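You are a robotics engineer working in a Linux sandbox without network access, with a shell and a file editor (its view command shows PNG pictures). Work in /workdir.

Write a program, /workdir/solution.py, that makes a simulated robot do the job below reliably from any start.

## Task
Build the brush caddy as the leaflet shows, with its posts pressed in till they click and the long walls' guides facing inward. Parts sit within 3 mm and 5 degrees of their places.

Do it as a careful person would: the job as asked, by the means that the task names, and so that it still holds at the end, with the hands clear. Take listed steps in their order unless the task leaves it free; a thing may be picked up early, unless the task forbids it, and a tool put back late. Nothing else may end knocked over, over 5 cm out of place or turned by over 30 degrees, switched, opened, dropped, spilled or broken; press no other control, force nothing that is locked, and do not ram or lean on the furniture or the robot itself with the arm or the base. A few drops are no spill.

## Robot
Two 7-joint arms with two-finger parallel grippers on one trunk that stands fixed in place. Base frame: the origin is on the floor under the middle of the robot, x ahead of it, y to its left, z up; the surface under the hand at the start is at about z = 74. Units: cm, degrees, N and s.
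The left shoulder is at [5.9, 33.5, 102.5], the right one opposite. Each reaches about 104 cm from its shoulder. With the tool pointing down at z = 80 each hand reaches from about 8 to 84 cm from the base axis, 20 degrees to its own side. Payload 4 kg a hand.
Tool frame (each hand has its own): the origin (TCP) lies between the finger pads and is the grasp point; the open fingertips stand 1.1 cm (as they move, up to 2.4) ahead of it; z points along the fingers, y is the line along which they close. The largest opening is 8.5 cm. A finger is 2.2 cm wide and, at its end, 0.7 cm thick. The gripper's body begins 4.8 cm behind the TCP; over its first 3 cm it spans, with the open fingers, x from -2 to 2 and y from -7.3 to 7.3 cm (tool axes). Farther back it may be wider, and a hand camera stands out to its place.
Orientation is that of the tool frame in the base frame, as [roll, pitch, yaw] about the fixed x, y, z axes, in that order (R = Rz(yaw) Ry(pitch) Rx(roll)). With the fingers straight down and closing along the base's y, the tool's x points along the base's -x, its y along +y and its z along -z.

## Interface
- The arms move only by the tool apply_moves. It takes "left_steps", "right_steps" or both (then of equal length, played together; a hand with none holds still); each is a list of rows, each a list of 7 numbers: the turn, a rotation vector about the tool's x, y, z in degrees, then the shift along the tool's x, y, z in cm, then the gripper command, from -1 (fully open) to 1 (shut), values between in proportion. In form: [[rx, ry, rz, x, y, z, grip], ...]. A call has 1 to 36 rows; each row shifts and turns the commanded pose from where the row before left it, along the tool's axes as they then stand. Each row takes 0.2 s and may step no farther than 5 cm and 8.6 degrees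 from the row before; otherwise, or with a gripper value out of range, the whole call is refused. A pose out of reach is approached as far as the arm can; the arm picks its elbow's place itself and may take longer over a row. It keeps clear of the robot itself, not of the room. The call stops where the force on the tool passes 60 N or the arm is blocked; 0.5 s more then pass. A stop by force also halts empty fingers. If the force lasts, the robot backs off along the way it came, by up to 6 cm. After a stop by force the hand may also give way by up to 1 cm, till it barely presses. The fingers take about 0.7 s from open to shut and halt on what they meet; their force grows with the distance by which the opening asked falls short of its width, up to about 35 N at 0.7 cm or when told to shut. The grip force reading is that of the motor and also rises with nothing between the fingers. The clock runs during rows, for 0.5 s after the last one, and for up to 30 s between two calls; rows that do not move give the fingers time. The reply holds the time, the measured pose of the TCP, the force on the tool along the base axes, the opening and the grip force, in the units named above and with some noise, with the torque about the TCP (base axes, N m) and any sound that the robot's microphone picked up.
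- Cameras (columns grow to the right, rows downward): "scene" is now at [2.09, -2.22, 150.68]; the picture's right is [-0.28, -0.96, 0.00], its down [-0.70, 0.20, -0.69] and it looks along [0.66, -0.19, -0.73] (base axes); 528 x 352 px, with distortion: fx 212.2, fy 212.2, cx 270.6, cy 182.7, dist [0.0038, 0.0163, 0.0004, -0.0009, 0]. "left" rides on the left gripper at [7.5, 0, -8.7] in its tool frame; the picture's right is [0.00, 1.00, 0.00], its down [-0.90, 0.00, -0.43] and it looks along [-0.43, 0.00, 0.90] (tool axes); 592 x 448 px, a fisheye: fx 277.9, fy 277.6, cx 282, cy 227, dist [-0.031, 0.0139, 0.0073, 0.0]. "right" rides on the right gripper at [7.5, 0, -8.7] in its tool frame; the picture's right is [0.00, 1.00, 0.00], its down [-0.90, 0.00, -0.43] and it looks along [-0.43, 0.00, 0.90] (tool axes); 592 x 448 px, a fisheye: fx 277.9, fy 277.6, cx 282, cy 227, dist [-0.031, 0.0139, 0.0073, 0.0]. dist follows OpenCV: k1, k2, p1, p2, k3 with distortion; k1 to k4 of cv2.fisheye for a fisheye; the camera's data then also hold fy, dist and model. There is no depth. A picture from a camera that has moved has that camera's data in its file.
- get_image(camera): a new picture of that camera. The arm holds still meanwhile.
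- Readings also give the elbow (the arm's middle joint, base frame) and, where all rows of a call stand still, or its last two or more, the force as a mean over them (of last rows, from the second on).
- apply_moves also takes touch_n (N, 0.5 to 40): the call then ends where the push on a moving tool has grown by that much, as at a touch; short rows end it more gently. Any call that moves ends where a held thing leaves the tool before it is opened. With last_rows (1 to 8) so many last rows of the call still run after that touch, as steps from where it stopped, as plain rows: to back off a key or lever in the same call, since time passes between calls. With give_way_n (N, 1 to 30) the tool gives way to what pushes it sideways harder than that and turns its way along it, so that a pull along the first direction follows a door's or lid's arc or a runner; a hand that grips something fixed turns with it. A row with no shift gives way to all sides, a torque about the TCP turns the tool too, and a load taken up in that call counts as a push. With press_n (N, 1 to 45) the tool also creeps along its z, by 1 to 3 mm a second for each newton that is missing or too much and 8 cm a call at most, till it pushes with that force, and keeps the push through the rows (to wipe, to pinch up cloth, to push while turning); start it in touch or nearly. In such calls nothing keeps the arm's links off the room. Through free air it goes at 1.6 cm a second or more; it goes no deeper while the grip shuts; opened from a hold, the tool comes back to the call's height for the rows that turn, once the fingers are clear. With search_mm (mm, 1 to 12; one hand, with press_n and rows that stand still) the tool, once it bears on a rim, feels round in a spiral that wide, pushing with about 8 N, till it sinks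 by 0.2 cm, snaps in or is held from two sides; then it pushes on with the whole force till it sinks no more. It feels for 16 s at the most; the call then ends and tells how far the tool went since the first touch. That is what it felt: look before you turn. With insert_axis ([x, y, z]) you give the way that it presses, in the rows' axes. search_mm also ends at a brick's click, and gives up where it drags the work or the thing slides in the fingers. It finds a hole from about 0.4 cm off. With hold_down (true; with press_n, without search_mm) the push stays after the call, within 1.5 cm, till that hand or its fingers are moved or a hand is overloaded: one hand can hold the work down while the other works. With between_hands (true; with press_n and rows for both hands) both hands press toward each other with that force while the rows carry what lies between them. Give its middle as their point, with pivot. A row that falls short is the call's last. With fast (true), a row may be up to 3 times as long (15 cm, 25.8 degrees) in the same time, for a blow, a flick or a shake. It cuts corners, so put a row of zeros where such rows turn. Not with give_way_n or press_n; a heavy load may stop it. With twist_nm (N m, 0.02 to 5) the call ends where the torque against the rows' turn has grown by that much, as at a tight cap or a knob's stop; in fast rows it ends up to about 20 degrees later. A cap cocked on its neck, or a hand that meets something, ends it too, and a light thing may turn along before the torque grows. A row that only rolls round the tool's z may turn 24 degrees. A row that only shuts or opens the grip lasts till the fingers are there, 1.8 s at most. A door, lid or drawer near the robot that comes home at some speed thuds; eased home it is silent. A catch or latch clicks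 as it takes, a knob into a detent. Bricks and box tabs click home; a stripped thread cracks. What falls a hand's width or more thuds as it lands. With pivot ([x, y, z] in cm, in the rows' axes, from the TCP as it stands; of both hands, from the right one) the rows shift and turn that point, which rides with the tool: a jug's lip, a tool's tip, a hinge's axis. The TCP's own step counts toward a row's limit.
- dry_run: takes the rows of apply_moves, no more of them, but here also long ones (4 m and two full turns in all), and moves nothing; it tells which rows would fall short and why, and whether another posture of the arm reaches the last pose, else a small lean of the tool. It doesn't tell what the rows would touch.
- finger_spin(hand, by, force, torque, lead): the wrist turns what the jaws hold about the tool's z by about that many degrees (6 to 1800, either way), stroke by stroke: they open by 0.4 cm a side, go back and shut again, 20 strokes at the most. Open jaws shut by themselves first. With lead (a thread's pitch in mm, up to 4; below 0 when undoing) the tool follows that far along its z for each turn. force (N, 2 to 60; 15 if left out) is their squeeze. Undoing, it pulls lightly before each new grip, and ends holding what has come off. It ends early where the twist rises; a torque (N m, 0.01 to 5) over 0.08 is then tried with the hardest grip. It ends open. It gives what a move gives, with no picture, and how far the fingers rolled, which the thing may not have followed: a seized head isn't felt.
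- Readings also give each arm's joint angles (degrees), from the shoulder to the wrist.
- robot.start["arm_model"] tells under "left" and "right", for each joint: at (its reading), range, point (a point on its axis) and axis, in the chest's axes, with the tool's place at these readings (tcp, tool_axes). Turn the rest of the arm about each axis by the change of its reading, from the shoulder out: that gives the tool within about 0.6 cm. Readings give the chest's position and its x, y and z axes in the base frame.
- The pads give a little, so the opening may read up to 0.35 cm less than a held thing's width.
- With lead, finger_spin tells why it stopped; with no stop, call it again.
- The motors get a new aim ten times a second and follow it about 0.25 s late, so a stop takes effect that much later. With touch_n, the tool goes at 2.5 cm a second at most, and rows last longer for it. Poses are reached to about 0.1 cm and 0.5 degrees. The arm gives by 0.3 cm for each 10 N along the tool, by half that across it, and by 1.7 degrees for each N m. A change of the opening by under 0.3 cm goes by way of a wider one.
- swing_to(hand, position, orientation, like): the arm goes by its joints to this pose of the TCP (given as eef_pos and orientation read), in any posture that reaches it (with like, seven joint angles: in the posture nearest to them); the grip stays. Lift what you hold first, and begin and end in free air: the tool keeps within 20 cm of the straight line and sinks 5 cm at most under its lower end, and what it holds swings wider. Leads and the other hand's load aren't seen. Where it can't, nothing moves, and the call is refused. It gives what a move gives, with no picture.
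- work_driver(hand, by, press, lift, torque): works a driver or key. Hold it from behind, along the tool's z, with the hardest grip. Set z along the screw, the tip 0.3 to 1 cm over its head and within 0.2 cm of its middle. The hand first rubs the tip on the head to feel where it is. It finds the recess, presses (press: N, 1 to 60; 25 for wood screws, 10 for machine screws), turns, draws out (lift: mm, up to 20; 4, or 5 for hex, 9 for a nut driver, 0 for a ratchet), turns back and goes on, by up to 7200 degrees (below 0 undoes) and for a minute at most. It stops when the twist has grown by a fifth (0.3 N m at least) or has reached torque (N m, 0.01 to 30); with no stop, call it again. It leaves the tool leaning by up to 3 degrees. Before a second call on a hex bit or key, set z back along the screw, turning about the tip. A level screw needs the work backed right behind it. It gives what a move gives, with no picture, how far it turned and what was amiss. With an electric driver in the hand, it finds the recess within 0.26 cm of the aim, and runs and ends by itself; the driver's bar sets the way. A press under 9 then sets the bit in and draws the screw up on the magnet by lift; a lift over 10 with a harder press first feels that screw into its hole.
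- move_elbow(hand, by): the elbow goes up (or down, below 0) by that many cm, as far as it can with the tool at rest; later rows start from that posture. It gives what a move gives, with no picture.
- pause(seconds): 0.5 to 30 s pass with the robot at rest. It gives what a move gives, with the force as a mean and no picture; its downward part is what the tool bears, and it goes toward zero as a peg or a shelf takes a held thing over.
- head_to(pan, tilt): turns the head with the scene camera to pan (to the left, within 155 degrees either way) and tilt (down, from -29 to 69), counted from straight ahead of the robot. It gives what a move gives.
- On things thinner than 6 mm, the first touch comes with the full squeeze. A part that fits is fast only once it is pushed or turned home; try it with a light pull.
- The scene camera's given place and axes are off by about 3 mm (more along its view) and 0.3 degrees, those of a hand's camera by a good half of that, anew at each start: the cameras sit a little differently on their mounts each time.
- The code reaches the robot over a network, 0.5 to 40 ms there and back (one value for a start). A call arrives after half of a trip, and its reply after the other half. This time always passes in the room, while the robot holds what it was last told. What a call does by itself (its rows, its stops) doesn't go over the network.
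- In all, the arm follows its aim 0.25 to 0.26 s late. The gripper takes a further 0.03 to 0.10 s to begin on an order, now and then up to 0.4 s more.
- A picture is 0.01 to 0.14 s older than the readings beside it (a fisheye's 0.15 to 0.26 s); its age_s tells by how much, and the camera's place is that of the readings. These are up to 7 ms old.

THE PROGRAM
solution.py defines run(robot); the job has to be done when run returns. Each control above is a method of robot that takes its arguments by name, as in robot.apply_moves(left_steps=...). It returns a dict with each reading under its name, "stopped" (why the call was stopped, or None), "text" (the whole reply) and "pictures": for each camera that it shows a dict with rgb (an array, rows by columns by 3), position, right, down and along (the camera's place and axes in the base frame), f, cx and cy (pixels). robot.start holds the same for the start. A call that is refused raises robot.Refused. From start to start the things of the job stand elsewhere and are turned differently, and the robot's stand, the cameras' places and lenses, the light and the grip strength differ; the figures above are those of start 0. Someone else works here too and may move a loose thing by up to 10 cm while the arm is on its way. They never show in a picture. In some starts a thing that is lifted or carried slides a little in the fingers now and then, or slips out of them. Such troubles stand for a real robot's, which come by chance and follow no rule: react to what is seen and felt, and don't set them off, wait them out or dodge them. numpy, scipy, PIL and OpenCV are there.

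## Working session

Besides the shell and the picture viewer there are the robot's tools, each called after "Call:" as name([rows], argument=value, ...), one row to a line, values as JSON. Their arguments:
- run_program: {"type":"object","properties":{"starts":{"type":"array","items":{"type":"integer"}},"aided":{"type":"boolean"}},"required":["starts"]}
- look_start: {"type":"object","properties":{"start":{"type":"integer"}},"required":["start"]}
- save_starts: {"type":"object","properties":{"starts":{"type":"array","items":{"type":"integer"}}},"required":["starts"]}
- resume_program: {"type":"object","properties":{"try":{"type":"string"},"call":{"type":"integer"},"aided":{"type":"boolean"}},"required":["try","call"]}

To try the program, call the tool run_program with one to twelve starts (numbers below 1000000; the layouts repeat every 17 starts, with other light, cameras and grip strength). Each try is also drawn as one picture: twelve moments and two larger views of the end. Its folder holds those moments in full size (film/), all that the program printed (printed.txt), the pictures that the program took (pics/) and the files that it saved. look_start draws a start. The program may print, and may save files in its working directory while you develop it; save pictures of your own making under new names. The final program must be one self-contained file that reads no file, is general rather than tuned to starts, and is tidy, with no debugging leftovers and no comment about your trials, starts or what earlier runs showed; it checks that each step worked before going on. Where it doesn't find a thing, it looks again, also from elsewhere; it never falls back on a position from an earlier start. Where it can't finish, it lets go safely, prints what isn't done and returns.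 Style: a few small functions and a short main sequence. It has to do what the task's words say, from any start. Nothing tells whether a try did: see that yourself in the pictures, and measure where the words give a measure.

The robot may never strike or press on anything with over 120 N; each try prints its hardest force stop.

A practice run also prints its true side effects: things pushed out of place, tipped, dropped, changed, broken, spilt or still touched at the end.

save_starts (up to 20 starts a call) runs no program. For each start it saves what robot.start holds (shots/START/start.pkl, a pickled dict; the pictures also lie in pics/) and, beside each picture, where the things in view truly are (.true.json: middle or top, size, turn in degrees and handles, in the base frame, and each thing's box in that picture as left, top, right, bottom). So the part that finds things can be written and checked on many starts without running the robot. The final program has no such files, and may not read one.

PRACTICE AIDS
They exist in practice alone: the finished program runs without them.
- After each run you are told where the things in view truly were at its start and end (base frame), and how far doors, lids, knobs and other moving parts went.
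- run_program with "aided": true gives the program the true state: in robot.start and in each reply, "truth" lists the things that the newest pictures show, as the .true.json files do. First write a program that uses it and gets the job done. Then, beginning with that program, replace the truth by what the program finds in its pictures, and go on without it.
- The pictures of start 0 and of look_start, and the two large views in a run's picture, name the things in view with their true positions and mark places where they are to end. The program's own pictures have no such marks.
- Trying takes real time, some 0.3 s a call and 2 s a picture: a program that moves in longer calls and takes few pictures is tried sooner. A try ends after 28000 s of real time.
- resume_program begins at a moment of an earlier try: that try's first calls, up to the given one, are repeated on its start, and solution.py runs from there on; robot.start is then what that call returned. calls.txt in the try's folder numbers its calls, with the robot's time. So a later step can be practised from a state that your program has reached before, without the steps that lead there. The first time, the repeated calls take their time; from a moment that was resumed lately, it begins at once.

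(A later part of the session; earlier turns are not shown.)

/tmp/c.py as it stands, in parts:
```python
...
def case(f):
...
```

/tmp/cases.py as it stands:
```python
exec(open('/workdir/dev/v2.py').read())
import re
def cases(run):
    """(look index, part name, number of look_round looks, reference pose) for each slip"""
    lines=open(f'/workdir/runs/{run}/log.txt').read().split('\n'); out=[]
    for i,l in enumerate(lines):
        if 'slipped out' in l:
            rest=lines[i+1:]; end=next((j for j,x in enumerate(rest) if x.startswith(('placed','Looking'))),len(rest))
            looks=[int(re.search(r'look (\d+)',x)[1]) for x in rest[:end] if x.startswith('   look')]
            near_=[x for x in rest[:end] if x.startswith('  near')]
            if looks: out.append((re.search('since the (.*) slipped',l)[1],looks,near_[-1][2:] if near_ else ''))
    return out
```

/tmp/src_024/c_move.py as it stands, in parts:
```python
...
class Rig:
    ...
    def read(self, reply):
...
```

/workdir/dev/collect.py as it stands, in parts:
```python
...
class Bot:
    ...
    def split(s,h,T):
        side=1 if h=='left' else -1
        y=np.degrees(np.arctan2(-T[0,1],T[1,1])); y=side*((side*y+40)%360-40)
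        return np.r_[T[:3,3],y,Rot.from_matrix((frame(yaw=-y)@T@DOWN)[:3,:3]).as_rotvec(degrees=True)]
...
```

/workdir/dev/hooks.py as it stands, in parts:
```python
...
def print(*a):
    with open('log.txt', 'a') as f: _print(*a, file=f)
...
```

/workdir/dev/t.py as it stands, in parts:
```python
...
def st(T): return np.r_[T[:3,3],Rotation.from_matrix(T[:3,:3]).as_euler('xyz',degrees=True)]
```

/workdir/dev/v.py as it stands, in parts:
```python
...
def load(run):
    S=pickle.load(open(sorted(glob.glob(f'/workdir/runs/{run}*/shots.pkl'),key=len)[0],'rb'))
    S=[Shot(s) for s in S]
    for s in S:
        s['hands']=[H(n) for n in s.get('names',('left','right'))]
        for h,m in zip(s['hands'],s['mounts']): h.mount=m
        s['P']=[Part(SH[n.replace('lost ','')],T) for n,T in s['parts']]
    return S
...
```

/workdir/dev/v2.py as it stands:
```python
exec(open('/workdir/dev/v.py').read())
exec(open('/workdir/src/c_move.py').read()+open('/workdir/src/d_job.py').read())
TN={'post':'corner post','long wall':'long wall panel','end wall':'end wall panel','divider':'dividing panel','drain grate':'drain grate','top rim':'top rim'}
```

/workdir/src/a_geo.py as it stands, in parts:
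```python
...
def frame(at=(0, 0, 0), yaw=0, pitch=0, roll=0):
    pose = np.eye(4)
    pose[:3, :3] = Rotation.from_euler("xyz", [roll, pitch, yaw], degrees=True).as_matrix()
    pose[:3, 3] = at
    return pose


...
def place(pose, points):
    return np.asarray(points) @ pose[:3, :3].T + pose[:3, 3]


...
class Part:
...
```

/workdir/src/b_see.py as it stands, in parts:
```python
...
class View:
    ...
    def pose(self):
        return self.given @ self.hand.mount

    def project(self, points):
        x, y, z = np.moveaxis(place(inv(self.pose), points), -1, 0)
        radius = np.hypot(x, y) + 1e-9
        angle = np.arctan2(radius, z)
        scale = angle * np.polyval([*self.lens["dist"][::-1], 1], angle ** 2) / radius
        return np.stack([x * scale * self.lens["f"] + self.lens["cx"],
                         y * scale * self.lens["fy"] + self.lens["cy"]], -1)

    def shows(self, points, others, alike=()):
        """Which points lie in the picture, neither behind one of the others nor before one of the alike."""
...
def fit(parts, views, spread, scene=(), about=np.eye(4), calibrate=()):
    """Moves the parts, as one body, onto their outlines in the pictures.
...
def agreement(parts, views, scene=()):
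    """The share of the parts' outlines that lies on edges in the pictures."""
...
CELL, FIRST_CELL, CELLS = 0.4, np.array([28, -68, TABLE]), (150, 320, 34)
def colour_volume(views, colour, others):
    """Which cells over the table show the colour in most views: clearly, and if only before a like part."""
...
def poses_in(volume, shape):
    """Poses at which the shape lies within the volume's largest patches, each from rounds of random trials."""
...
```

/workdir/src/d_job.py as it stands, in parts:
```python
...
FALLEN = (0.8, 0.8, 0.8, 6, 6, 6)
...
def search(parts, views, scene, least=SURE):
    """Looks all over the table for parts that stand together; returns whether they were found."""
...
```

```bash
cat /tmp/c.py; echo ------; cat /tmp/mk.py; echo -----; ps aux | grep python | head; ls /tmp/cases | wc -l; ls /tmp/*.py
```

```text
exec(open('/workdir/dev/v2.py').read())
import re,warnings; warnings.simplefilter('ignore')
def case(f):
    c=pickle.load(open(f,'rb')); S=[Shot(s) for s in c['shots']]
    for s in S:
        s['hands']=[H(n) for n in s['names']]
        for h,m in zip(s['hands'],s['mounts']): h.mount=m
    P=[Part(SH[n],T) for n,T in S[0]['parts'] if not n.startswith('lost')]
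    part=max((p for p in P if p.shape.name==c['name']),key=lambda p:p.pose[2,3])
    return part,P,[v for s in S[:4] for v in s['views']],[v for s in S[4:] for v in s['views']],c['ref']
------
exec(open('/tmp/cases.py').read())
os.makedirs('/tmp/cases',exist_ok=True)
for d in sorted(glob.glob('/workdir/runs/02[3-9]*')+glob.glob('/workdir/runs/03*')):
    run=os.path.basename(d); C=cases(run)
    if not C or glob.glob(f'/tmp/cases/{run}_*'): continue
    S=pickle.load(open(d+'/shots.pkl','rb'))
    for name,looks,ref in C:
        if not ref: continue
        pickle.dump(dict(name=name,shots=[S[k] for k in looks[:10]],ref=ref),open(f'/tmp/cases/{run}_{looks[0]:03d}_{name.replace(" ","")}.pkl','wb'))
    del S
-----
agent     7118  0.0  0.0   4320  2680 ?        S    05:06   0:00 grep python
56
/tmp/a.py
/tmp/c.py
/tmp/cases.py
/tmp/f.py
/tmp/g.py
/tmp/j.py
/tmp/k.py
/tmp/k2.py
/tmp/lay.py
/tmp/mk.py
/tmp/x.py
```

```bash
cat /tmp/k.py; echo ----; cat /workdir/dev/v2.py; sleep 500; cat /tmp/k0.txt /tmp/k1.txt | sort | cut -c1-200 | tail -n +22
```

```text
exec(open('/tmp/c.py').read())
for f in sorted(glob.glob('/tmp/cases/*'+sys.argv[2]+'*'))[int(sys.argv[1])::2]:
    g,P,V,W,ref=case(f); t=time.time()
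    a=search_fallen(g,V+W,P); print(os.path.basename(f)[:-4],len(W),a,round(agreement([g],V+W,P),2),np.round(st(g.pose),1),round(time.time()-t),'|',re.sub(' +',' ',ref[ref.find(' T' if ' T' in ref else ' F'):]),flush=True)
----
exec(open('/workdir/dev/v.py').read())
exec(open('/workdir/src/c_move.py').read()+open('/workdir/src/d_job.py').read())
TN={'post':'corner post','long wall':'long wall panel','end wall':'end wall panel','divider':'dividing panel','drain grate':'drain grate','top rim':'top rim'}
023_start7_032_post 6 True 0.93 [ 41.2  -9.   75.  110.   89.1  20.8] 61 |  True 0.93 [ 41.16 -8.97 75. 109.86 89.05 20.68] 48.3
023_start7_055_longwall 6 True 0.9 [ 50.7  23.5  75.9 -16.6  -0.1  82.1] 30 |  True 0.75 [ 50.66 23.49 75.85 16.32 0.08 -97.92] 23.6
023_start7_103_longwall 4 True 0.92 [55.5  0.9 75.8  0.1 -0.9 89.2] 29 |  True 0.92 [55.48 0.87 75.77 0.06 -0.92 89.2 ] 16.7
023_start7_133_endwall 6 True 0.96 [48.  22.9 76.1 90.7 -0.2 90.2] 31 |  True 0.96 [ 48.03 22.87 76.06 -90.7 0.2 -89.76] 23.9
023_start7_170_toprim 5 True 0.74 [ 50.8 -39.7  77.4  -0.1   0.1 -92.7] 23 |  True 0.74 [ 50.79 -39.71 77.41 -0.07 0.14 -92.7 ] 10.5
024_start37_037_endwall 6 True 0.95 [56.8 22.1 76.1 90.9 -0.  89.8] 27 |  True 0.94 [56.78 22.15 76.01 90.3 -0.3 89.76] 16.3
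024_start38_005_draingrate 6 True 0.87 [ 51.7  -6.5  75.8   0.8  -0.1 -54.6] 35 |  True 0.87 [ 51.68 -6.51 75.76 0.78 -0.1 -54.64] 19.2
024_start38_054_toprim 6 True 0.71 [ 59.6 -26.4  77.4   0.2  -0.  -84.5] 19 |  True 0.71 [ 59.58 -26.41 77.39 0.18 -0.03 -84.46] 18.8
024_start40_026_endwall 6 True 0.88 [  44.8    0.2   77.4 -161.9   89.5 -123. ] 36 |  True 0.88 [ 44.77 0.18 77.44 -161.86 89.46 -122.99] 19.8
024_start41_005_draingrate 6 True 0.95 [ 49.6 -14.8  77.4   0.3   0.  -55.6] 43 |  True 0.95 [ 49.62 -14.84 77.36 0.29 0.04 -55.61] 25.2
024_start46_010_post 4 True 0.95 [ 65.4 -21.4  75.6  -0.1  -0.2  -5.3] 55 |  True 0.95 [ 65.41 -21.36 75.64 0.19 -0.07 -95.34] 35.9
029_start0_008_post 6 True 0.95 [ 38.4 -12.4  75.   90.    1.2 133.4] 75 |  True 0.95 [ 38.43 -12.39 74.99 -91.02 88.84 -47.57] 28.9
029_start0_022_post 4 True 0.92 [ 65.8 -12.6  75.   90.   -0.4  91.8] 58 |  True 0.93 [ 65.77 -12.6 75. 88.08 89.59 89.83] 40.7
029_start0_034_post 6 True 0.78 [ 52.  -22.   74.9  -0.1  -0.   70.6] 72 |  True 0.78 [ 52.02 -22.04 74.94 -0.06 -0.02 70.65] 47.3
029_start0_047_post 2 True 0.89 [ 71.1 -45.9  76.5 -80.4 -87.6  90.8] 32 |  True 0.9 [ 71.06 -45.86 76.53 -79.07 -87.96 89.5 ] 19.7
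029_start11_008_post 4 True 0.88 [ 62.7  -9.3  75.   11.7  78.6 -62.1] 67 |  True 0.85 [ 62.76 -9.34 75. -9.54 78.15 -84.02] 32.3
029_start11_020_post 5 True 0.89 [  53.1   -1.8   76.7  160.3  -78.4 -163.5] 72 |  True 0.71 [ 53.13 -1.8 76.7 101.07 3.81 -92.8 ] 49.4
029_start11_033_post 4 True 0.94 [ 63.9   8.7  75.   90.2   2.3 122.5] 70 |  True 0.94 [ 63.92 8.74 75.01 -94.25 87.79 -61.71] 44.3
029_start11_045_post 6 True 0.86 [ 59.2 -18.8  76.7 -95.1  -1.3   3.1] 86 |  True 0.73 [ 59.18 -18.82 76.74 -165.54 84.63 -72.56] 46.5
029_start14_008_post 2 True 0.87 [ 71.9  -7.8  75.   89.9  -1.  -34.9] 49 |  True 0.86 [ 71.92 -7.75 74.95 86.31 89.09 -38.64] 25.3
029_start14_015_post 2 True 0.88 [ 72.2  -8.   74.9  85.1  88.7 -38.9] 44 |  True 0.88 [ 72.2 -7.98 74.92 83.99 88.86 -39.99] 21.2
029_start14_025_post 3 True 0.69 [  75.2   -9.2   79.4 -110.9  -39.6  101.4] 56 |  True 0.71 [66.78 -8.84 76.53 69.95 -0.22 88.11] 29.9
029_start1_008_post 4 True 0.91 [ 58.5  -6.6  75.  -90.   -2.4 -40.1] 56 |  True 0.89 [ 58.53 -6.59 74.96 -89.97 -2.42 -40.09] 33.2
029_start1_020_post 6 False 0.05 [ 55.3 -16.9  88.3   0.1  -0.3  -6.7] 79 |  True 0.87 [ 58.36 -19.71 74.94 -89.76 -3.46 -12.06] 54.7
029_start1_045_post 6 True 0.62 [ 54.1 -19.9  74.6 -85.2 -62.5  76.1] 70 |  True 0.72 [ 45.24 -18.66 75.01 118.15 -89.32 52.54] 47.4
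029_start1_059_post 6 True 0.56 [ 75.  -41.1  74.5 -41.4 -46.9  -6.1] 63 |  True 0.56 [ 75.04 -41.09 74.47 -41.38 -46.93 -6.15] 42.9
029_start8_020_post 3 True 0.74 [ 66.2  -7.1  74.7 -88.7 -66.4  70.4] 57 |  True 0.79 [ 66.17 -7.29 74.96 -76.23 -89.53 57.75] 38.2
```

```bash
sleep 420; cat /tmp/bash_jobs.1000/b44a42a8ade0/rc; cat /tmp/k0.txt /tmp/k1.txt | sort | cut -c1-200 | tail -n +46
```

```text
0
029_start1_045_post 6 True 0.62 [ 54.1 -19.9  74.6 -85.2 -62.5  76.1] 70 |  True 0.72 [ 45.24 -18.66 75.01 118.15 -89.32 52.54] 47.4
029_start1_059_post 6 True 0.56 [ 75.  -41.1  74.5 -41.4 -46.9  -6.1] 63 |  True 0.56 [ 75.04 -41.09 74.47 -41.38 -46.93 -6.15] 42.9
029_start8_008_post 4 True 0.94 [ 66.1  10.5  75.  -91.3  87.8 -84.5] 60 |  True 0.93 [ 66.11 10.46 75. -91.24 87.86 -84.49] 31.7
029_start8_020_post 3 True 0.74 [ 66.2  -7.1  74.7 -88.7 -66.4  70.4] 57 |  True 0.79 [ 66.17 -7.29 74.96 -76.23 -89.53 57.75] 38.2
029_start8_028_post 2 True 0.81 [  71.7   -8.8   74.9   79.   -88.3 -131.9] 41 |  True 0.75 [ 71.65 -8.79 74.88 -89.71 -1.34 37.08] 25.8
029_start8_038_post 6 True 0.87 [  54.2   -9.5   76.6 -150.4  -78.4  164.2] 83 |  True 0.87 [ 54.16 -9.5 76.62 -150.3 -78.4 164.07] 48.3
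029_start8_052_post 6 False 0.07 [50.8 -1.7 88.3 -0.1  0.1 11.3] 77 |  False 0.37 [ 70.41 -16.16 76.25 -99.61 -47.81 -175.95] 60.0
029_start9_019_post 2 True 0.95 [ 70.5  -1.3  76.6 -87.7 -89.1  -1.5] 50 |  True 0.75 [ 70.5 -1.25 76.56 104.66 -88.69 165.87] 22.6
029_start9_029_post 6 True 0.9 [ 54.3   5.9  75.  -93.5 -89.3  97.5] 78 |  True 0.9 [ 54.31 5.87 75. 90.04 -0.74 -86.05] 43.7
029_start9_043_post 3 False 0.09 [  69.4   13.3   92.7   -7.7   17.1 -114.4] 57 |  True 0.95 [ 73.77 12.26 74.95 93.5 -87.83 -173.68] 33.7
029_start9_054_post 6 True 0.93 [ 62.2  11.1  76.8 -91.4  -1.5  -5. ] 77 |  False 0.11 [61.87 15.3 88.44 -0.27 -0.3 0.28] 64.3
```

```bash
cd /workdir; diff /tmp/src_024/b_see.py src/b_see.py; cat dev/v.py
```

```text
69c69,70
<     alike = [other for other in scene if other.stands and other.shape.colour == shape.colour]
---
>     fallen = shape.upright and not part.stands
>     alike = [other for other in scene if other.shape.colour == shape.colour and (other.stands or fallen)]
228c229
<     """Which cells over the table show the colour in most views, leaving out the other parts."""
---
>     """Which cells over the table show the colour in most views: clearly, and if only before a like part."""
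233,236c234,238
<     filled = sum(votes(view, cells) > 0 for view in views) > 1
<     cells, alike = cells[filled], [part for part in others if part.shape.colour == colour]
<     filled[filled] = sum(votes(view, cells) * view.shows(cells, others, alike) for view in views) > 0.45
<     return filled.reshape(CELLS)
---
>     filled = np.array([sum(votes(view, cells) > 0 for view in views) > 1] * 2)
>     cells = cells[filled[0]]
>     for layer, alike in zip(filled, ([part for part in others if part.shape.colour == colour], [])):
>         layer[layer] = sum(votes(view, cells) * view.shows(cells, others, alike) for view in views) > 0.45
>     return filled.reshape(2, *CELLS)
241,244c243,246
<     random, count = np.random.default_rng(0), 2500
<     distance, labels = np.minimum(distance_transform_edt(~volume, CELL), 3), label(volume)[0]
<     sizes = np.bincount(labels[volume])
<     for patch in np.repeat([i for i in np.argsort(-sizes)[:4] if sizes[i] > 60], 3):
---
>     random, count, labels = np.random.default_rng(0), 2500, label(volume[0])[0]
>     clearly, perhaps = (distance_transform_edt(~layer, CELL) for layer in volume)
>     distance, sizes = np.minimum(clearly, perhaps + 0.1).clip(max=3), np.bincount(labels[labels > 0])
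>     for patch in np.repeat([i for i in np.argsort(-sizes)[:4] if sizes[i] > 60], 2):
254c256,257
<         yield from_step(np.r_[FIRST_CELL + CELL * at[0], turn[0].as_rotvec(degrees=True)]) @ frame(-shape.centre)
---
>         pose = from_step(np.r_[FIRST_CELL + CELL * at[0], turn[0].as_rotvec(degrees=True)])
>         yield from (pose @ frame(roll=roll) @ frame(-shape.centre) for roll in (0, 180))
# usage: v.py run out cols size look:hand ...   (overlay of the model at that look)
exec(open('/workdir/dev/t.py').read())
SH={s.name:s for s in (BASE,GRATE,POST,LONG_WALL,END_WALL,DIVIDER,RIM)}
class Shot(dict):
    def __missing__(s,k):
        s['views']=[View(p,h,s['grippers']) for p,h in zip(s['pics'],s['hands'])]; return s['views']
def load(run):
    S=pickle.load(open(sorted(glob.glob(f'/workdir/runs/{run}*/shots.pkl'),key=len)[0],'rb'))
    S=[Shot(s) for s in S]
    for s in S:
        s['hands']=[H(n) for n in s.get('names',('left','right'))]
        for h,m in zip(s['hands'],s['mounts']): h.mount=m
        s['P']=[Part(SH[n.replace('lost ','')],T) for n,T in s['parts']]
    return S
def raw(v,c=None,r=None,size=600):
    im=(255*(v.lens['rgb']/255.)**.7).astype(np.uint8)
    if c is not None:
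        u=v.project(np.array(c,float)); h=int(r*v.lens['f']/norm(v.pose[:3,3]-c))
        k=size/(2*h); im=cv2.warpAffine(im,np.array([[k,0,size/2-k*u[0]],[0,k,size/2-k*u[1]]]),(size,size),flags=cv2.INTER_CUBIC)
    else: im=cv2.resize(im,(size,size*448//592),interpolation=cv2.INTER_CUBIC)
    return np.ascontiguousarray(im[::-1,::-1])
def over(v,parts,c,r,size=600,scene=()):
    im=np.ascontiguousarray(raw(v,c,r,size)[::-1,::-1]); u=v.project(np.array(c,float)); h=int(r*v.lens['f']/norm(v.pose[:3,3]-c)); k=size/(2*h); off=np.arange(-3,3.1,.5)
    for p in parts:
        _,px,n=outline(v,p,{*scene,*parts})
        if not len(px): continue
        d,w=nearest_edges(edge_profiles(v,p,px,n,off),off)
        for q,dd,ww in zip(px,d,w): cv2.circle(im,tuple(np.int32((k*(q-u)+size/2)*16)),20,(0,255,0) if abs(dd)<.9 and ww>.5 else (255,0,0),-1,cv2.LINE_AA,4)
    return im[::-1,::-1]
```

```bash
cd /workdir; cat dev/t.py; cat /tmp/cases.py; cat > /tmp/k3.py <<'E'
exec(open('/tmp/c.py').read())
for f in sys.argv[1:]:
    c=pickle.load(open(f'/tmp/cases/{f}.pkl','rb'))
    print(f,len(c['shots']),[len(s['pics']) for s in c['shots']],c['ref'])
    a,b=c['shots'][0]['parts'],c['shots'][-1]['parts']
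    for (n,T),(m,U) in zip(a,b): print('   ',n,np.round(st(T),1),'' if np.abs(T-U).max()<0.2 else np.round(st(U),1))
E
timeout 100 python3 /tmp/k3.py 029_start1_020_post 029_start9_043_post 023_start5_066_longwall 029_start14_025_post
```

```text
import pickle,time,json,glob,sys,os
import numpy as np
np.set_printoptions(precision=2,suppress=True,linewidth=200)
exec(open('/workdir/src/a_geo.py').read()+open('/workdir/src/b_see.py').read())
class H:
    def __init__(s,n): s.name=n; s.mount=np.eye(4)
def mkviews(S,hands):
    V={}
    for s in S:
        st=s['state']
        g=[(frame(st[h+'_eef_pos'],*st[h+'_orientation'][::-1]),hand_boxes(st[h+'_width'])) for h in hands]
        V[s['tag']+s['hand'][0]]=View(s['pic'],hands[s['hand']],g)
    return V
def draw(view,parts,scene=(),z=2,crop=True,size=None):
    im=cv2.resize((255*(view.lens['rgb']/255.)**.7).astype(np.uint8),None,fx=z,fy=z,interpolation=cv2.INTER_CUBIC); A=[]
    for p in parts:
        o={*scene,*parts}
        off=np.arange(-3,3.1,.5)
        _,px,n=outline(view,p,o)
        if not len(px): continue
        d,w=nearest_edges(edge_profiles(view,p,px,n,off),off); A.append(px)
        for u,dd,ww in zip(px,d,w):
            cv2.circle(im,tuple(np.int32(((u+.5)*z-.5)*16)),16,(0,255,0) if abs(dd)<.9 and ww>.5 else (255,0,0),-1,cv2.LINE_AA,4)
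    if crop and A:
        A=np.vstack(A)*z; c=(A.min(0)+A.max(0))/2; h=np.ptp(A,axis=0).max()/2+15*z
        im=cv2.getRectSubPix(im,(int(2*h),int(2*h)),tuple(map(float,c)))
    if size: im=cv2.resize(im,(size,size) if crop else (size,size*448//592),interpolation=cv2.INTER_AREA)
    return im[::-1,::-1]
def save(n,ims,cols=4):
    ims=list(ims); ims+=[ims[0]*0]*(-len(ims)%cols)
    cv2.imwrite(n,np.vstack([np.hstack(ims[i:i+cols]) for i in range(0,len(ims),cols)])[...,::-1])
def st(T): return np.r_[T[:3,3],Rotation.from_matrix(T[:3,:3]).as_euler('xyz',degrees=True)]
exec(open('/workdir/dev/v2.py').read())
import re
def cases(run):
    """(look index, part name, number of look_round looks, reference pose) for each slip"""
    lines=open(f'/workdir/runs/{run}/log.txt').read().split('\n'); out=[]
    for i,l in enumerate(lines):
        if 'slipped out' in l:
            rest=lines[i+1:]; end=next((j for j,x in enumerate(rest) if x.startswith(('placed','Looking'))),len(rest))
            looks=[int(re.search(r'look (\d+)',x)[1]) for x in rest[:end] if x.startswith('   look')]
            near_=[x for x in rest[:end] if x.startswith('  near')]
            if looks: out.append((re.search('since the (.*) slipped',l)[1],looks,near_[-1][2:] if near_ else ''))
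    return out
029_start1_020_post 10 [2, 2, 2, 2, 1, 1, 1, 1, 1, 1] near post True 0.87 [ 58.36 -19.71  74.94 -89.76  -3.46 -12.06] 54.7
    base [ 48.4 -11.9  75.6  -0.   -0.   -6.7] 
    drain grate [ 48.4 -11.9  76.4  -0.   -0.   -6.7] 
    post [56.2 -8.9 75.6 -0.  -0.  -6.7] 
    top rim [ 48.8 -34.8  77.4  -0.   -0.   84.8] 
    post [ 56.1 -44.5  75.6  -0.   -0.   -5.2] 
    post [ 56.6 -38.5  75.6  -0.   -0.   -5.2] 
    post [ 55.3 -16.9  88.3   0.1  -0.3  -6.7] [ 58.3 -19.7  75.  -90.1  -4.7 -12.1]
    long wall [53.9 21.9 74.6 -0.   0.  90. ] 
    long wall [59.4 21.9 74.6 -0.   0.  90. ] 
    end wall [48.  27.7 74.6 -0.   0.  90. ] 
    end wall [48.  16.1 74.6 -0.   0.  90. ] 
    divider [ 41.5  21.9  74.6  -0.   -0.  -89.8] 
029_start9_043_post 7 [2, 2, 2, 2, 1, 1, 1] near post True 0.95 [  73.77   12.26   74.95   93.5   -87.83 -173.68] 33.7
    base [ 66.1   8.   75.6  -0.   -0.  -90.1] 
    drain grate [ 66.1   8.   76.4  -0.   -0.  -90.1] 
    post [ 70.    0.5  75.6  -0.   -0.  -90.1] 
    post [ 62.2   0.6  75.6  -0.   -0.  -90.1] 
    top rim [ 67.  -18.1  77.4   0.   -0.   83.6] 
    post [ 74.1 -27.9  75.6  -0.    0.   -6.5] 
    post [  69.4   13.3   92.7   -7.7   17.1 -114.4] 
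    long wall [68.3 38.2 74.6 -0.   0.  92.3] 
    long wall [73.8 38.4 74.6 -0.   0.  92.3] 
    end wall [62.1 43.7 74.6 -0.   0.  92.3] 
    end wall [62.5 32.1 74.6 -0.   0.  92.3] 
    divider [ 55.8  37.6  74.6   0.   -0.  -88.1] 
023_start5_066_longwall 10 [2, 2, 2, 2, 1, 1, 1, 1, 1, 1] near long wall True 0.94 [54.61 27.59 76.56 89.97  0.03 93.05] 26.3
    base [ 52.   -1.8  75.6   0.    0.  -71. ] 
    drain grate [ 52.   -1.8  76.4   0.    0.  -71. ] 
    post [ 58.1  -7.5  75.6   0.    0.  -71. ] 
    post [ 50.7 -10.   75.6   0.    0.  -71. ] 
    post [ 53.3   6.5  75.6   0.    0.  -71. ] 
    post [ 45.9   3.9  75.6   0.    0.  -71. ] 
    long wall [ 48.3  -3.1  75.6   0.    0.  -71. ] 
    top rim [ 56.6 -30.4  77.4  -0.    0.  -69. ] 
    long wall [ 58.5  14.3  91.   -0.1   0.2 101. ] [ 58.3  21.6  81.7  95.5 -43.9 176.4]
    end wall [52.  33.4 74.6 -0.   0.  93.1] 
    end wall [52.6 21.8 74.6 -0.   0.  93.1] 
    divider [ 45.7  27.3  74.6   0.   -0.  -87. ] 
029_start14_025_post 7 [2, 2, 2, 2, 1, 1, 1] near post True 0.71 [66.78 -8.84 76.53 69.95 -0.22 88.11] 29.9
    base [60.4 -3.9 75.6 -0.  -0.  -2. ] 
    drain grate [60.4 -3.9 76.4 -0.  -0.  -2. ] 
    post [67.9 -0.3 75.6 -0.  -0.  -2. ] 
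    top rim [ 52.6 -26.3  77.4  -0.   -0.  -86.8] 
    post [ 61.2 -34.8  75.6  -0.   -0.    3.2] 
    post [ 60.9 -28.8  75.6  -0.   -0.    3.2] 
    post [67.7 -8.3 88.4 -0.3  0.2 88.1] [66.8 -8.8 76.5 70.  -6.2 90.2]
    long wall [59.  31.9 74.6 -0.   0.  90. ] 
    long wall [64.5 31.9 74.6 -0.   0.  90. ] 
    end wall [53.  37.7 74.6 -0.   0.  90. ] 
    end wall [53.  26.1 74.6 -0.   0.  90. ] 
    divider [ 46.5  31.9  74.6  -0.   -0.  -90.2] 
```

```bash
cd /workdir; cat > /tmp/k4.py <<'E'
exec(open('/tmp/c.py').read())
for f in sys.argv[1:]:
    g,P,V,W,ref=case(f'/tmp/cases/{f}.pkl'); views=V+W; others=set(P)-{g}
    print(f,ref)
    vol=colour_volume(views,g.shape.colour,others)
    for layer in vol:
        L,n=label(layer); s=np.bincount(L[L>0])
        print('  layer',[(int(s[i]),np.round(FIRST_CELL+CELL*np.argwhere(L==i).mean(0),1).tolist(),np.round(CELL*np.ptp(np.argwhere(L==i),axis=0),1).tolist()) for i in np.argsort(-s)[:5] if s[i]>20])
    centre=frame(g.shape.centre*(0,0,1))
    for T in list(poses_in(vol,g.shape))[::2]:
        t=Part(g.shape,T); c0=place(T,g.shape.centre); fit([t],views,FALLEN,others,centre)
        print('     ',np.round(c0,1),np.round(T[:3,2],2),'->',np.round(place(t.pose,g.shape.centre),1),np.round(t.pose[:3,2],2),round(agreement([t],views,others),2))
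E
(timeout 500 python3 /tmp/k4.py 029_start1_020_post 029_start9_043_post 023_start5_066_longwall 029_start14_025_post > /tmp/o1 & timeout 500 python3 /tmp/k4.py 023_start16_105_post 023_start16_118_post 029_start1_045_post 029_start1_059_post > /tmp/o2; wait); cat /tmp/o1 /tmp/o2
```

```text
029_start1_020_post near post True 0.87 [ 58.36 -19.71  74.94 -89.76  -3.46 -12.06] 54.7
  layer [(1488, [58.8, -15.3, 76.2], [5.6, 10.0, 7.2]), (517, [71.1, -35.4, 78.8], [4.8, 5.2, 6.4]), (469, [71.4, -39.5, 77.6], [5.2, 4.0, 6.8]), (306, [73.1, 31.6, 75.0], [3.6, 10.4, 3.2]), (201, [72.0, -17.6, 77.1], [3.6, 7.2, 5.6])]
  layer [(7403, [52.1, -13.1, 77.7], [22.0, 14.4, 12.4]), (517, [71.1, -35.4, 78.8], [4.8, 5.2, 6.4]), (469, [71.4, -39.5, 77.6], [5.2, 4.0, 6.8]), (306, [73.1, 31.6, 75.0], [3.6, 10.4, 3.2]), (201, [72.0, -17.6, 77.1], [3.6, 7.2, 5.6])]
      [ 56.5 -14.9  78. ] [ 0.45 -0.85 -0.28] -> [ 56.4 -14.6  76.8] [ 0.39 -0.91 -0.15] 0.26
      [ 56.8 -14.9  77.7] [ 0.41 -0.85 -0.33] -> [ 56.6 -14.7  77.6] [ 0.36 -0.88 -0.31] 0.26
      [ 71.7 -37.7  77.6] [-0.2   0.86  0.47] -> [ 71.  -37.1  78. ] [-0.15  0.94  0.32] 0.35
      [ 71.7 -37.5  77.8] [-0.15  0.82  0.56] -> [ 71.7 -37.4  77.6] [-0.14  0.82  0.55] 0.34
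      [ 71.5 -37.8  77.6] [-0.21  0.87  0.45] -> [ 71.6 -37.6  76.8] [-0.26  0.89  0.38] 0.33
      [ 71.5 -37.8  77.7] [-0.16  0.86  0.49] -> [ 71.6 -37.6  76.8] [-0.26  0.89  0.38] 0.32
      [73.2 30.5 75.1] [-0.06  1.    0.04] -> [74.  30.6 74.9] [ 0.    1.   -0.02] 0.31
      [73.3 30.6 75. ] [ 0.07  1.   -0.  ] -> [73.9 30.6 74.9] [ 0.04  1.   -0.03] 0.27
029_start9_043_post near post True 0.95 [  73.77   12.26   74.95   93.5   -87.83 -173.68] 33.7
  layer [(3586, [83.5, -28.1, 80.9], [12.4, 8.0, 12.0]), (1678, [71.8, 16.4, 76.4], [10.8, 11.2, 8.0]), (352, [86.6, 45.3, 75.8], [3.6, 10.0, 3.6]), (282, [84.1, -8.6, 76.7], [4.8, 6.8, 6.4]), (93, [71.3, -19.9, 74.9], [2.0, 6.8, 2.0])]
  layer [(8411, [65.9, 9.6, 78.0], [16.4, 25.2, 13.2]), (3586, [83.5, -28.1, 80.9], [12.4, 8.0, 12.0]), (379, [61.9, 5.6, 85.0], [5.6, 4.8, 5.2]), (352, [86.6, 45.3, 75.8], [3.6, 10.0, 3.6]), (301, [72.0, -27.8, 84.5], [5.6, 2.0, 10.0])]
      [ 83.3 -30.   81. ] [ 0.73 -0.31 -0.61] -> [ 84.  -29.1  80.1] [ 0.66 -0.48 -0.58] 0.26
      [ 82.7 -29.6  81.5] [ 0.74 -0.23 -0.63] -> [ 81.9 -30.3  80.2] [ 0.66 -0.18 -0.73] 0.29
      [70.  15.6 77.8] [ 0.66  0.47 -0.58] -> [70.2 15.8 77.5] [ 0.72  0.34 -0.6 ] 0.35
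      [70.9 17.2 77. ] [ 0.56  0.65 -0.52] -> [70.8 17.3 76.9] [ 0.47  0.71 -0.52] 0.35
      [86.6 44.6 75.7] [-0.    1.    0.04] -> [88.6 45.4 75. ] [ 0.04  1.   -0.01] 0.3
      [86.6 45.6 75.7] [-0.01 -1.    0.  ] -> [88.8 45.7 74.6] [ 0.12 -0.99 -0.03] 0.28
      [82.7 -9.  78.2] [ 0.56 -0.3  -0.78] -> [82.3 -9.  79.4] [ 0.56 -0.15 -0.82] 0.31
      [82.6 -8.9 78. ] [ 0.6  -0.27 -0.75] -> [83.2 -9.6 78.4] [ 0.54 -0.2  -0.82] 0.29
023_start5_066_longwall near long wall True 0.94 [54.61 27.59 76.56 89.97  0.03 93.05] 26.3
  layer [(12354, [58.4, 27.7, 77.8], [10.8, 14.0, 12.4]), (205, [78.6, -9.6, 78.2], [2.8, 2.8, 3.6]), (23, [49.6, -8.5, 80.5], [0.0, 0.4, 6.8])]
  layer [(12246, [58.4, 27.8, 77.8], [10.8, 14.0, 12.4]), (1123, [47.6, -2.6, 81.5], [5.2, 12.0, 10.0]), (205, [78.6, -9.6, 78.2], [2.8, 2.8, 3.6]), (196, [48.0, 0.0, 77.7], [2.4, 5.6, 4.4]), (113, [50.0, -6.0, 77.2], [2.0, 5.2, 2.8])]
      [59.3 27.2 79.7] [ 0.06  0.97 -0.22] -> [59.8 27.7 80.2] [ 0.15  0.93 -0.34] 0.24
      [59.  28.6 79.1] [ 0.16 -0.99 -0.03] -> [59.  28.7 80.8] [ 0.21 -0.95 -0.21] 0.24
      [ 78.9 -10.7  78. ] [ 0.54 -0.52 -0.66] -> [ 78.9 -10.3  78. ] [ 0.46 -0.46 -0.76] 0.19
      [ 79.  -10.6  77.9] [ 0.57 -0.48 -0.67] -> [ 78.6 -10.6  76.8] [ 0.57 -0.51 -0.65] 0.2
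029_start14_025_post near post True 0.71 [66.78 -8.84 76.53 69.95 -0.22 88.11] 29.9
  layer [(2838, [76.8, -23.6, 77.8], [10.0, 8.0, 9.2]), (2367, [72.8, -7.8, 77.5], [13.6, 11.6, 9.2]), (437, [79.1, 40.0, 75.0], [10.8, 12.8, 4.4]), (76, [52.6, -32.2, 76.9], [5.6, 1.6, 2.4]), (57, [86.7, 43.4, 75.9], [2.4, 1.6, 3.2])]
  layer [(7938, [64.1, -5.3, 78.1], [28.0, 12.4, 12.8]), (2838, [76.8, -23.6, 77.8], [10.0, 8.0, 9.2]), (437, [79.1, 40.0, 75.0], [10.8, 12.8, 4.4]), (239, [59.5, -28.5, 83.0], [2.8, 2.0, 11.2]), (177, [60.3, -34.2, 82.2], [2.4, 1.6, 9.2])]
      [ 76.2 -23.7  78.5] [-0.57  0.48  0.67] -> [ 76.8 -24.9  79. ] [-0.59  0.47  0.66] 0.29
      [ 77.1 -23.4  77.3] [ 0.57 -0.6  -0.56] -> [ 75.6 -23.7  78.9] [ 0.45 -0.67 -0.59] 0.36
      [70.9 -8.8 78.1] [ 0.97 -0.07  0.23] -> [71.  -9.  78.1] [ 0.94 -0.03  0.33] 0.64
      [70.9 -8.8 78.3] [ 0.98 -0.05  0.2 ] -> [70.9 -9.  78.2] [ 0.95 -0.03  0.32] 0.66
      [78.6 39.4 75. ] [-0.08  1.    0.01] -> [79.4 40.4 75.1] [-0.04  1.   -0.07] 0.31
      [78.1 41.5 75. ] [-0.07 -1.   -0.  ] -> [79.3 40.6 75. ] [-0.09 -0.99  0.04] 0.27
      [ 55.4 -33.1  77.3] [-0.97  0.21 -0.1 ] -> [ 55.3 -32.3  77.4] [-1.   -0.04 -0.03] 0.19
      [ 55.4 -33.1  77.6] [-0.96  0.21 -0.15] -> [ 55.3 -32.3  77.4] [-1.   -0.04 -0.05] 0.19
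023_start16_105_post near post True 0.66 [ 57.93  13.21  76.59 -88.93  -1.17  44.25] 56.3
  layer [(2048, [54.9, 15.3, 77.3], [8.0, 12.8, 8.8]), (1541, [53.9, -7.3, 76.7], [9.6, 8.8, 7.6]), (795, [78.0, -26.7, 77.8], [8.8, 7.6, 7.6]), (331, [78.2, 41.5, 75.2], [4.8, 10.0, 4.4]), (158, [75.3, -6.5, 76.7], [2.8, 6.4, 5.2])]
  layer [(20927, [53.6, 3.9, 79.1], [13.6, 32.0, 13.2]), (795, [78.0, -26.7, 77.8], [8.8, 7.6, 7.6]), (331, [78.2, 41.5, 75.2], [4.8, 10.0, 4.4]), (188, [62.6, -34.5, 83.8], [2.8, 2.0, 9.2]), (158, [75.3, -6.5, 76.7], [2.8, 6.4, 5.2])]
      [54.8 15.6 77.2] [ 0.51 -0.82  0.24] -> [54.8 16.4 76.9] [ 0.65 -0.76  0.05] 0.49
      [54.8 14.5 77.7] [ 0.32 -0.86  0.4 ] -> [54.7 15.3 77.4] [ 0.39 -0.89  0.24] 0.27
      [53.4 -5.7 77.1] [ 0.39 -0.77 -0.5 ] -> [53.2 -6.  77.6] [ 0.36 -0.84 -0.39] 0.38
      [53.6 -6.2 77.2] [ 0.34 -0.74 -0.58] -> [53.2 -6.1 77.6] [ 0.38 -0.83 -0.4 ] 0.4
      [ 77.7 -26.3  78.2] [ 0.57 -0.63 -0.53] -> [ 77.3 -26.8  79.1] [ 0.44 -0.8  -0.4 ] 0.34
      [ 77.4 -26.5  77.9] [ 0.63 -0.54 -0.55] -> [ 78.  -26.6  77.2] [ 0.61 -0.62 -0.48] 0.29
      [78.4 41.3 75. ] [-0.07 -1.   -0.  ] -> [78.3 39.8 75.4] [ 0.07 -1.   -0.01] 0.18
      [78.3 41.2 75. ] [ 0.12  0.99 -0.02] -> [78.2 40.6 74.7] [ 0.2   0.98 -0.  ] 0.24
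023_start16_118_post near post True 0.78 [58.07 12.21 75.71 -0.03 -0.44  7.3 ] 38.2
  layer [(1674, [54.2, -7.5, 76.5], [12.0, 12.4, 7.6]), (912, [77.7, -26.5, 78.1], [9.2, 7.2, 8.4]), (734, [57.7, 12.0, 81.2], [4.8, 6.0, 9.2]), (247, [78.5, 41.5, 74.9], [3.2, 10.4, 2.4]), (141, [75.2, -6.5, 76.6], [2.4, 6.4, 4.0])]
  layer [(18543, [54.2, 3.6, 79.2], [14.4, 27.2, 13.2]), (912, [77.7, -26.5, 78.1], [9.2, 7.2, 8.4]), (247, [78.5, 41.5, 74.9], [3.2, 10.4, 2.4]), (230, [62.6, -34.4, 83.4], [2.8, 2.0, 9.2]), (141, [75.2, -6.5, 76.6], [2.4, 6.4, 4.0])]
      [53.6 -6.2 76.9] [ 0.35 -0.85 -0.39] -> [53.4 -5.8 76.7] [ 0.34 -0.93 -0.16] 0.39
      [53.8 -6.1 77. ] [ 0.26 -0.91 -0.31] -> [53.5 -5.8 76.8] [ 0.34 -0.93 -0.17] 0.38
      [ 77.7 -26.4  78.1] [-0.62  0.54  0.57] -> [ 77.7 -27.4  79.4] [-0.61  0.55  0.57] 0.32
      [ 77.9 -26.7  78. ] [ 0.62 -0.5  -0.6 ] -> [ 77.3 -27.7  77.8] [ 0.55 -0.55 -0.63] 0.32
      [57.7 12.3 80.2] [ 0.   -0.03  1.  ] -> [58.  12.2 80.1] [0.01 0.01 1.  ] 0.4
      [55.2  9.8 79. ] [0.71 0.54 0.46] -> [55.9  9.4 80.4] [0.6  0.48 0.64] 0.18
      [78.5 41.  74.9] [ 0.05  1.   -0.02] -> [78.7 40.7 75.2] [ 0.11  0.99 -0.11] 0.31
      [78.4 41.  75. ] [ 0.11  0.99 -0.02] -> [78.7 40.7 75.1] [ 0.12  0.99 -0.11] 0.29
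029_start1_045_post near post True 0.72 [ 45.24 -18.66  75.01 118.15 -89.32  52.54] 47.4
  layer [(2346, [71.7, -37.6, 77.8], [9.6, 9.6, 8.8]), (1668, [49.5, -18.9, 76.2], [10.4, 4.8, 6.0]), (282, [71.8, -17.6, 77.2], [5.2, 7.6, 6.4]), (235, [73.2, 31.6, 75.1], [3.6, 9.6, 3.6]), (110, [81.3, 33.5, 76.1], [6.4, 2.0, 4.0])]
  layer [(8189, [48.8, -14.3, 77.9], [18.4, 14.8, 13.2]), (2346, [71.7, -37.6, 77.8], [9.6, 9.6, 8.8]), (282, [71.8, -17.6, 77.2], [5.2, 7.6, 6.4]), (235, [73.2, 31.6, 75.1], [3.6, 9.6, 3.6]), (122, [55.4, -43.7, 82.4], [2.0, 2.0, 9.6])]
      [ 72.1 -37.2  77.6] [ 0.47 -0.74 -0.48] -> [ 72.2 -37.4  76.4] [ 0.39 -0.8  -0.45] 0.32
      [ 72.1 -37.2  77.5] [-0.47  0.7   0.53] -> [ 73.3 -37.   76.8] [-0.41  0.67  0.62] 0.4
      [ 49.6 -18.5  76.8] [ 0.87 -0.39 -0.32] -> [ 49.9 -19.   75.9] [ 0.93 -0.26 -0.26] 0.37
      [ 49.5 -18.5  76.6] [ 0.88 -0.38 -0.28] -> [ 50.  -18.7  75.6] [ 0.93 -0.29 -0.23] 0.44
      [ 69.9 -18.7  79.7] [ 0.44  0.01 -0.9 ] -> [ 70.5 -18.5  80. ] [ 0.35 -0.05 -0.93] 0.35
      [ 70.7 -18.8  78.6] [-0.53 -0.02  0.85] -> [ 70.8 -18.6  79.4] [-0.37  0.04  0.93] 0.28
      [73.  31.4 75.2] [ 0.   -1.   -0.06] -> [73.2 29.5 75.6] [ 0.03 -1.    0.01] 0.18
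      [73.4 31.6 75. ] [-0.1  -0.99 -0.01] -> [74.4 30.7 74.4] [-0.08 -0.99  0.07] 0.26
029_start1_059_post near post True 0.56 [ 75.04 -41.09  74.47 -41.38 -46.93  -6.15] 42.9
  layer [(1408, [71.6, -37.8, 77.9], [10.0, 9.6, 9.2]), (817, [42.0, -19.0, 76.4], [3.2, 6.8, 5.6]), (269, [71.8, -17.5, 77.1], [4.8, 7.2, 6.4]), (152, [73.6, 30.6, 74.6], [2.8, 10.0, 2.0]), (72, [72.0, -36.8, 80.0], [1.6, 7.6, 2.0])]
  layer [(6990, [46.6, -12.9, 78.1], [18.4, 16.4, 13.2]), (1408, [71.6, -37.8, 77.9], [10.0, 9.6, 9.2]), (269, [71.8, -17.5, 77.1], [4.8, 7.2, 6.4]), (152, [73.6, 30.6, 74.6], [2.8, 10.0, 2.0]), (122, [55.6, -17.6, 78.6], [2.4, 2.0, 8.4])]
      [ 72.3 -37.6  77.3] [-0.48  0.68  0.55] -> [ 72.9 -37.8  76.8] [-0.48  0.71  0.52] 0.55
      [ 71.3 -38.   78.1] [-0.55  0.59  0.59] -> [ 71.  -38.4  78.6] [-0.53  0.65  0.55] 0.49
      [ 41.8 -17.2  77. ] [ 0.12 -0.95 -0.3 ] -> [ 42.  -17.4  77.3] [ 0.08 -0.95 -0.31] 0.38
      [ 41.8 -16.8  76.8] [ 0.12 -0.97 -0.22] -> [ 42. -17.  77.] [ 0.02 -0.99 -0.13] 0.48
      [ 70.2 -18.6  79.5] [ 0.42  0.02 -0.91] -> [ 70.4 -18.6  80.1] [ 0.34 -0.03 -0.94] 0.3
      [ 70.8 -18.8  79.4] [ 0.33  0.07 -0.94] -> [ 70.5 -18.6  80.1] [ 0.33 -0.02 -0.94] 0.29
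      [73.3 31.3 75. ] [-0.07 -1.   -0.02] -> [73.5 30.3 75. ] [ 0.14 -0.99 -0.05] 0.26
      [73.4 31.4 75. ] [-0.08 -1.   -0.01] -> [73.1 29.5 75.6] [ 0.05 -1.    0.02] 0.23
```

```bash
cd /workdir; cat > /tmp/prep.py <<'E'
exec(open('/tmp/c.py').read())
os.makedirs('/tmp/vol',exist_ok=True)
new={l.split()[0]:l for l in open('/tmp/k0.txt').readlines()+open('/tmp/k1.txt').readlines()}
def nums(s): return np.array(re.search(r'\[(.*?)\]',s)[1].split(),float)
def pose(v): return frame(v[:3],v[5],v[4],v[3])
for f in sorted(glob.glob('/tmp/cases/*'))[int(sys.argv[1])::2]:
    n=os.path.basename(f)[:-4]; g,P,V,W,ref=case(f); views=V+W; others=set(P)-{g}
    centre=frame(g.shape.centre*(0,0,1)); best=(0,None)
    G=[pose(nums(x)) for x in new[n].split('|')]
    if n=='029_start1_059_post': G=[frame((41.9,-16.8,76.9),y,0,90)@frame((0,0,-4.5)) for y in (0,5,180,185)]
    if n=='023_start16_067_post': G=[frame((52.9,-5.4,76.7),y,0,90)@frame((0,0,-4.5)) for y in range(0,360,15)]
    for T in G:
        t=Part(g.shape,T); fit([t],views,np.divide(FALLEN,2),others,centre); a=agreement([t],views,others)
        if a>best[0]: best=(a,t.pose)
    def votes(view, points):
        return map_coordinates((view.masks[g.shape.colour] - 0.6) * view.table, view.project(points).T[::-1], order=1)
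    cells = FIRST_CELL + CELL * np.indices(CELLS).reshape(3, -1).T
    idx=np.flatnonzero(sum(votes(view, cells) > 0 for view in views) > 1); cells=cells[idx]
    Vt=np.array([votes(v,cells) for v in views],np.float16)
    Sh=np.array([[v.shows(cells,others,alike) for v in views] for alike in ([p for p in others if p.shape.colour==g.shape.colour],[])])
    pickle.dump(dict(name=g.shape.name,idx=idx,votes=Vt,shows=Sh,ref=best[1],agree=best[0],last=g.pose),open(f'/tmp/vol/{n}.pkl','wb'))
    print(n,round(best[0],2),np.round(place(best[1],g.shape.centre),1),np.round(best[1][:3,2],2),flush=True)
E
(timeout 570 python3 /tmp/prep.py 0 > /tmp/o1 2>&1 & timeout 570 python3 /tmp/prep.py 1 > /tmp/o2 2>&1; wait); sort /tmp/o1 /tmp/o2
```

```text
023_start13_005_draingrate 0.93 [57.1 -9.2 75.6] [0.11 0.33 0.94]
023_start13_028_post 0.65 [ 74.9 -23.9  75.8] [ 0.96  0.18 -0.22]
023_start13_084_longwall 0.89 [63.5 32.  78.9] [-0.07 -0.    1.  ]
023_start13_125_longwall 0.91 [63.5 32.1 78.9] [-0.07  0.    1.  ]
023_start13_217_endwall 0.94 [49.5 11.1 75.4] [ 0.97 -0.2   0.11]
023_start13_290_toprim 0.76 [ 58.5 -19.   76.6] [-0.11  0.04  0.99]
023_start16_005_draingrate 0.48 [ 55.6 -10.3  75.4] [-0.02  0.45 -0.89]
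023_start16_067_post 0.72 [53.1 -4.9 76.7] [-0.31  0.95 -0.01]
023_start16_105_post 0.79 [54.8 16.4 76.7] [-0.7   0.72  0.02]
023_start16_118_post 0.78 [58.  12.2 80.2] [-0.01 -0.    1.  ]
023_start16_133_longwall 0.86 [51.9 15.4 77. ] [ 0.09 -0.69  0.72]
023_start16_189_longwall 0.87 [52.4 15.  75.1] [-0.04  0.97 -0.24]
023_start16_309_endwall 0.97 [55.7 -0.4 76.9] [-0.88 -0.13  0.47]
023_start16_376_toprim 0.89 [49.8 -1.  80. ] [-0.45 -0.4   0.8 ]
023_start5_005_draingrate 0.94 [49.7 -5.6 76.5] [-0. -0.  1.]
023_start5_028_post 0.92 [ 44.  -13.7  74.9] [-0.94 -0.34 -0.  ]
023_start5_051_longwall 0.96 [55.7 14.5 76.1] [ 0.28 -0.92 -0.29]
023_start5_066_longwall 0.94 [58.9 27.8 76.8] [1.   0.05 0.  ]
023_start5_136_endwall 0.95 [48.1  9.4 75.3] [-0.8   0.58 -0.17]
023_start5_185_toprim 0.8 [ 56.7 -30.2  77. ] [-0. -0.  1.]
023_start7_005_draingrate 0.82 [ 54.1 -24.5  75.6] [ 0.01 -0.35 -0.94]
023_start7_055_longwall 0.9 [49.2 23.7 79.9] [-0.28  0.04  0.96]
023_start7_133_endwall 0.96 [52.3 22.9 76. ] [ 1.    0.   -0.01]
024_start37_037_endwall 0.95 [61.1 22.1 76. ] [ 1.   -0.   -0.01]
024_start38_054_toprim 0.71 [ 59.6 -26.4  77. ] [-0.  0.  1.]
```

```bash
cd /workdir; ls /tmp/vol | wc -l; tail -3 /tmp/o1 /tmp/o2; du -sh /tmp/vol
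```

```text
25
153M	/tmp/vol
tail: option used in invalid context -- 3
```

```bash
cd /workdir; cat /tmp/o1 | tail -n 3; cat /tmp/o2 | tail -n 3; sed -i "s|    n=os.path.basename(f)\[:-4\]; g,P|    n=os.path.basename(f)[:-4]\n    if os.path.exists(f'/tmp/vol/{n}.pkl'): continue\n    g,P|" /tmp/prep.py; export OMP_NUM_THREADS=1 OPENBLAS_NUM_THREADS=1; (timeout 570 python3 /tmp/prep.py 0 > /tmp/o3 2>&1 & timeout 570 python3 /tmp/prep.py 1 > /tmp/o4 2>&1; wait); sort /tmp/o3 /tmp/o4; free -m
```

```text
023_start7_133_endwall 0.96 [52.3 22.9 76. ] [ 1.    0.   -0.01]
024_start37_037_endwall 0.95 [61.1 22.1 76. ] [ 1.   -0.   -0.01]
024_start38_054_toprim 0.71 [ 59.6 -26.4  77. ] [-0.  0.  1.]
023_start5_028_post 0.92 [ 44.  -13.7  74.9] [-0.94 -0.34 -0.  ]
023_start5_066_longwall 0.94 [58.9 27.8 76.8] [1.   0.05 0.  ]
023_start5_185_toprim 0.8 [ 56.7 -30.2  77. ] [-0. -0.  1.]
023_start7_032_post 0.93 [ 41.2 -13.5  75. ] [ 0.01 -1.   -0.01]
023_start7_103_longwall 0.92 [55.2  0.8 80.1] [ 0.   -0.02  1.  ]
023_start7_170_toprim 0.74 [ 50.8 -39.7  77. ] [ 0. -0.  1.]
024_start38_005_draingrate 0.87 [51.7 -6.5 74.9] [-0.01 -0.01  1.  ]
024_start40_026_endwall 0.88 [48.1  2.9 77.4] [ 0.78  0.63 -0.01]
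024_start41_005_draingrate 0.95 [ 49.6 -14.8  76.5] [-0. -0.  1.]
024_start46_010_post 0.95 [ 65.4 -21.4  80.1] [-0.  0.  1.]
029_start0_008_post 0.95 [41.7 -9.3 75. ] [ 0.73  0.69 -0.  ]
029_start0_022_post 0.93 [ 70.3 -12.5  75. ] [1.   0.03 0.  ]
029_start0_034_post 0.78 [ 52.  -22.   79.4] [-0. -0.  1.]
029_start0_047_post 0.9 [ 66.6 -46.7  76.6] [-0.98 -0.18  0.01]
029_start11_008_post 0.9 [ 64.  -13.6  75.9] [ 0.27 -0.94  0.2 ]
029_start11_020_post 0.89 [48.7 -1.5 75.8] [-0.98  0.06 -0.19]
029_start11_033_post 0.94 [67.7 11.2 75. ] [ 0.84  0.54 -0.  ]
029_start11_045_post 0.86 [ 58.9 -14.4  76.3] [-0.05  0.99 -0.09]
029_start14_008_post 0.87 [ 69.3 -11.4  75. ] [-0.57 -0.82  0.  ]
029_start14_015_post 0.87 [ 69.7 -11.7  74.9] [-0.56 -0.83  0.  ]
029_start14_025_post 0.92 [71.  -9.  78.1] [ 0.94 -0.03  0.34]
029_start1_008_post 0.91 [61.4 -3.2 75. ] [0.64 0.77 0.  ]
029_start1_020_post 0.87 [ 59.3 -15.3  75. ] [0.21 0.98 0.  ]
029_start1_059_post 0.48 [ 41.8 -17.   76.5] [ 0.06 -1.   -0.04]
029_start8_020_post 0.79 [61.9 -5.9 75. ] [-0.95  0.32  0.  ]
               total        used        free      shared  buff/cache   available
Mem:            3987         358        3370          13         490        3629
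Swap:              0           0           0
```

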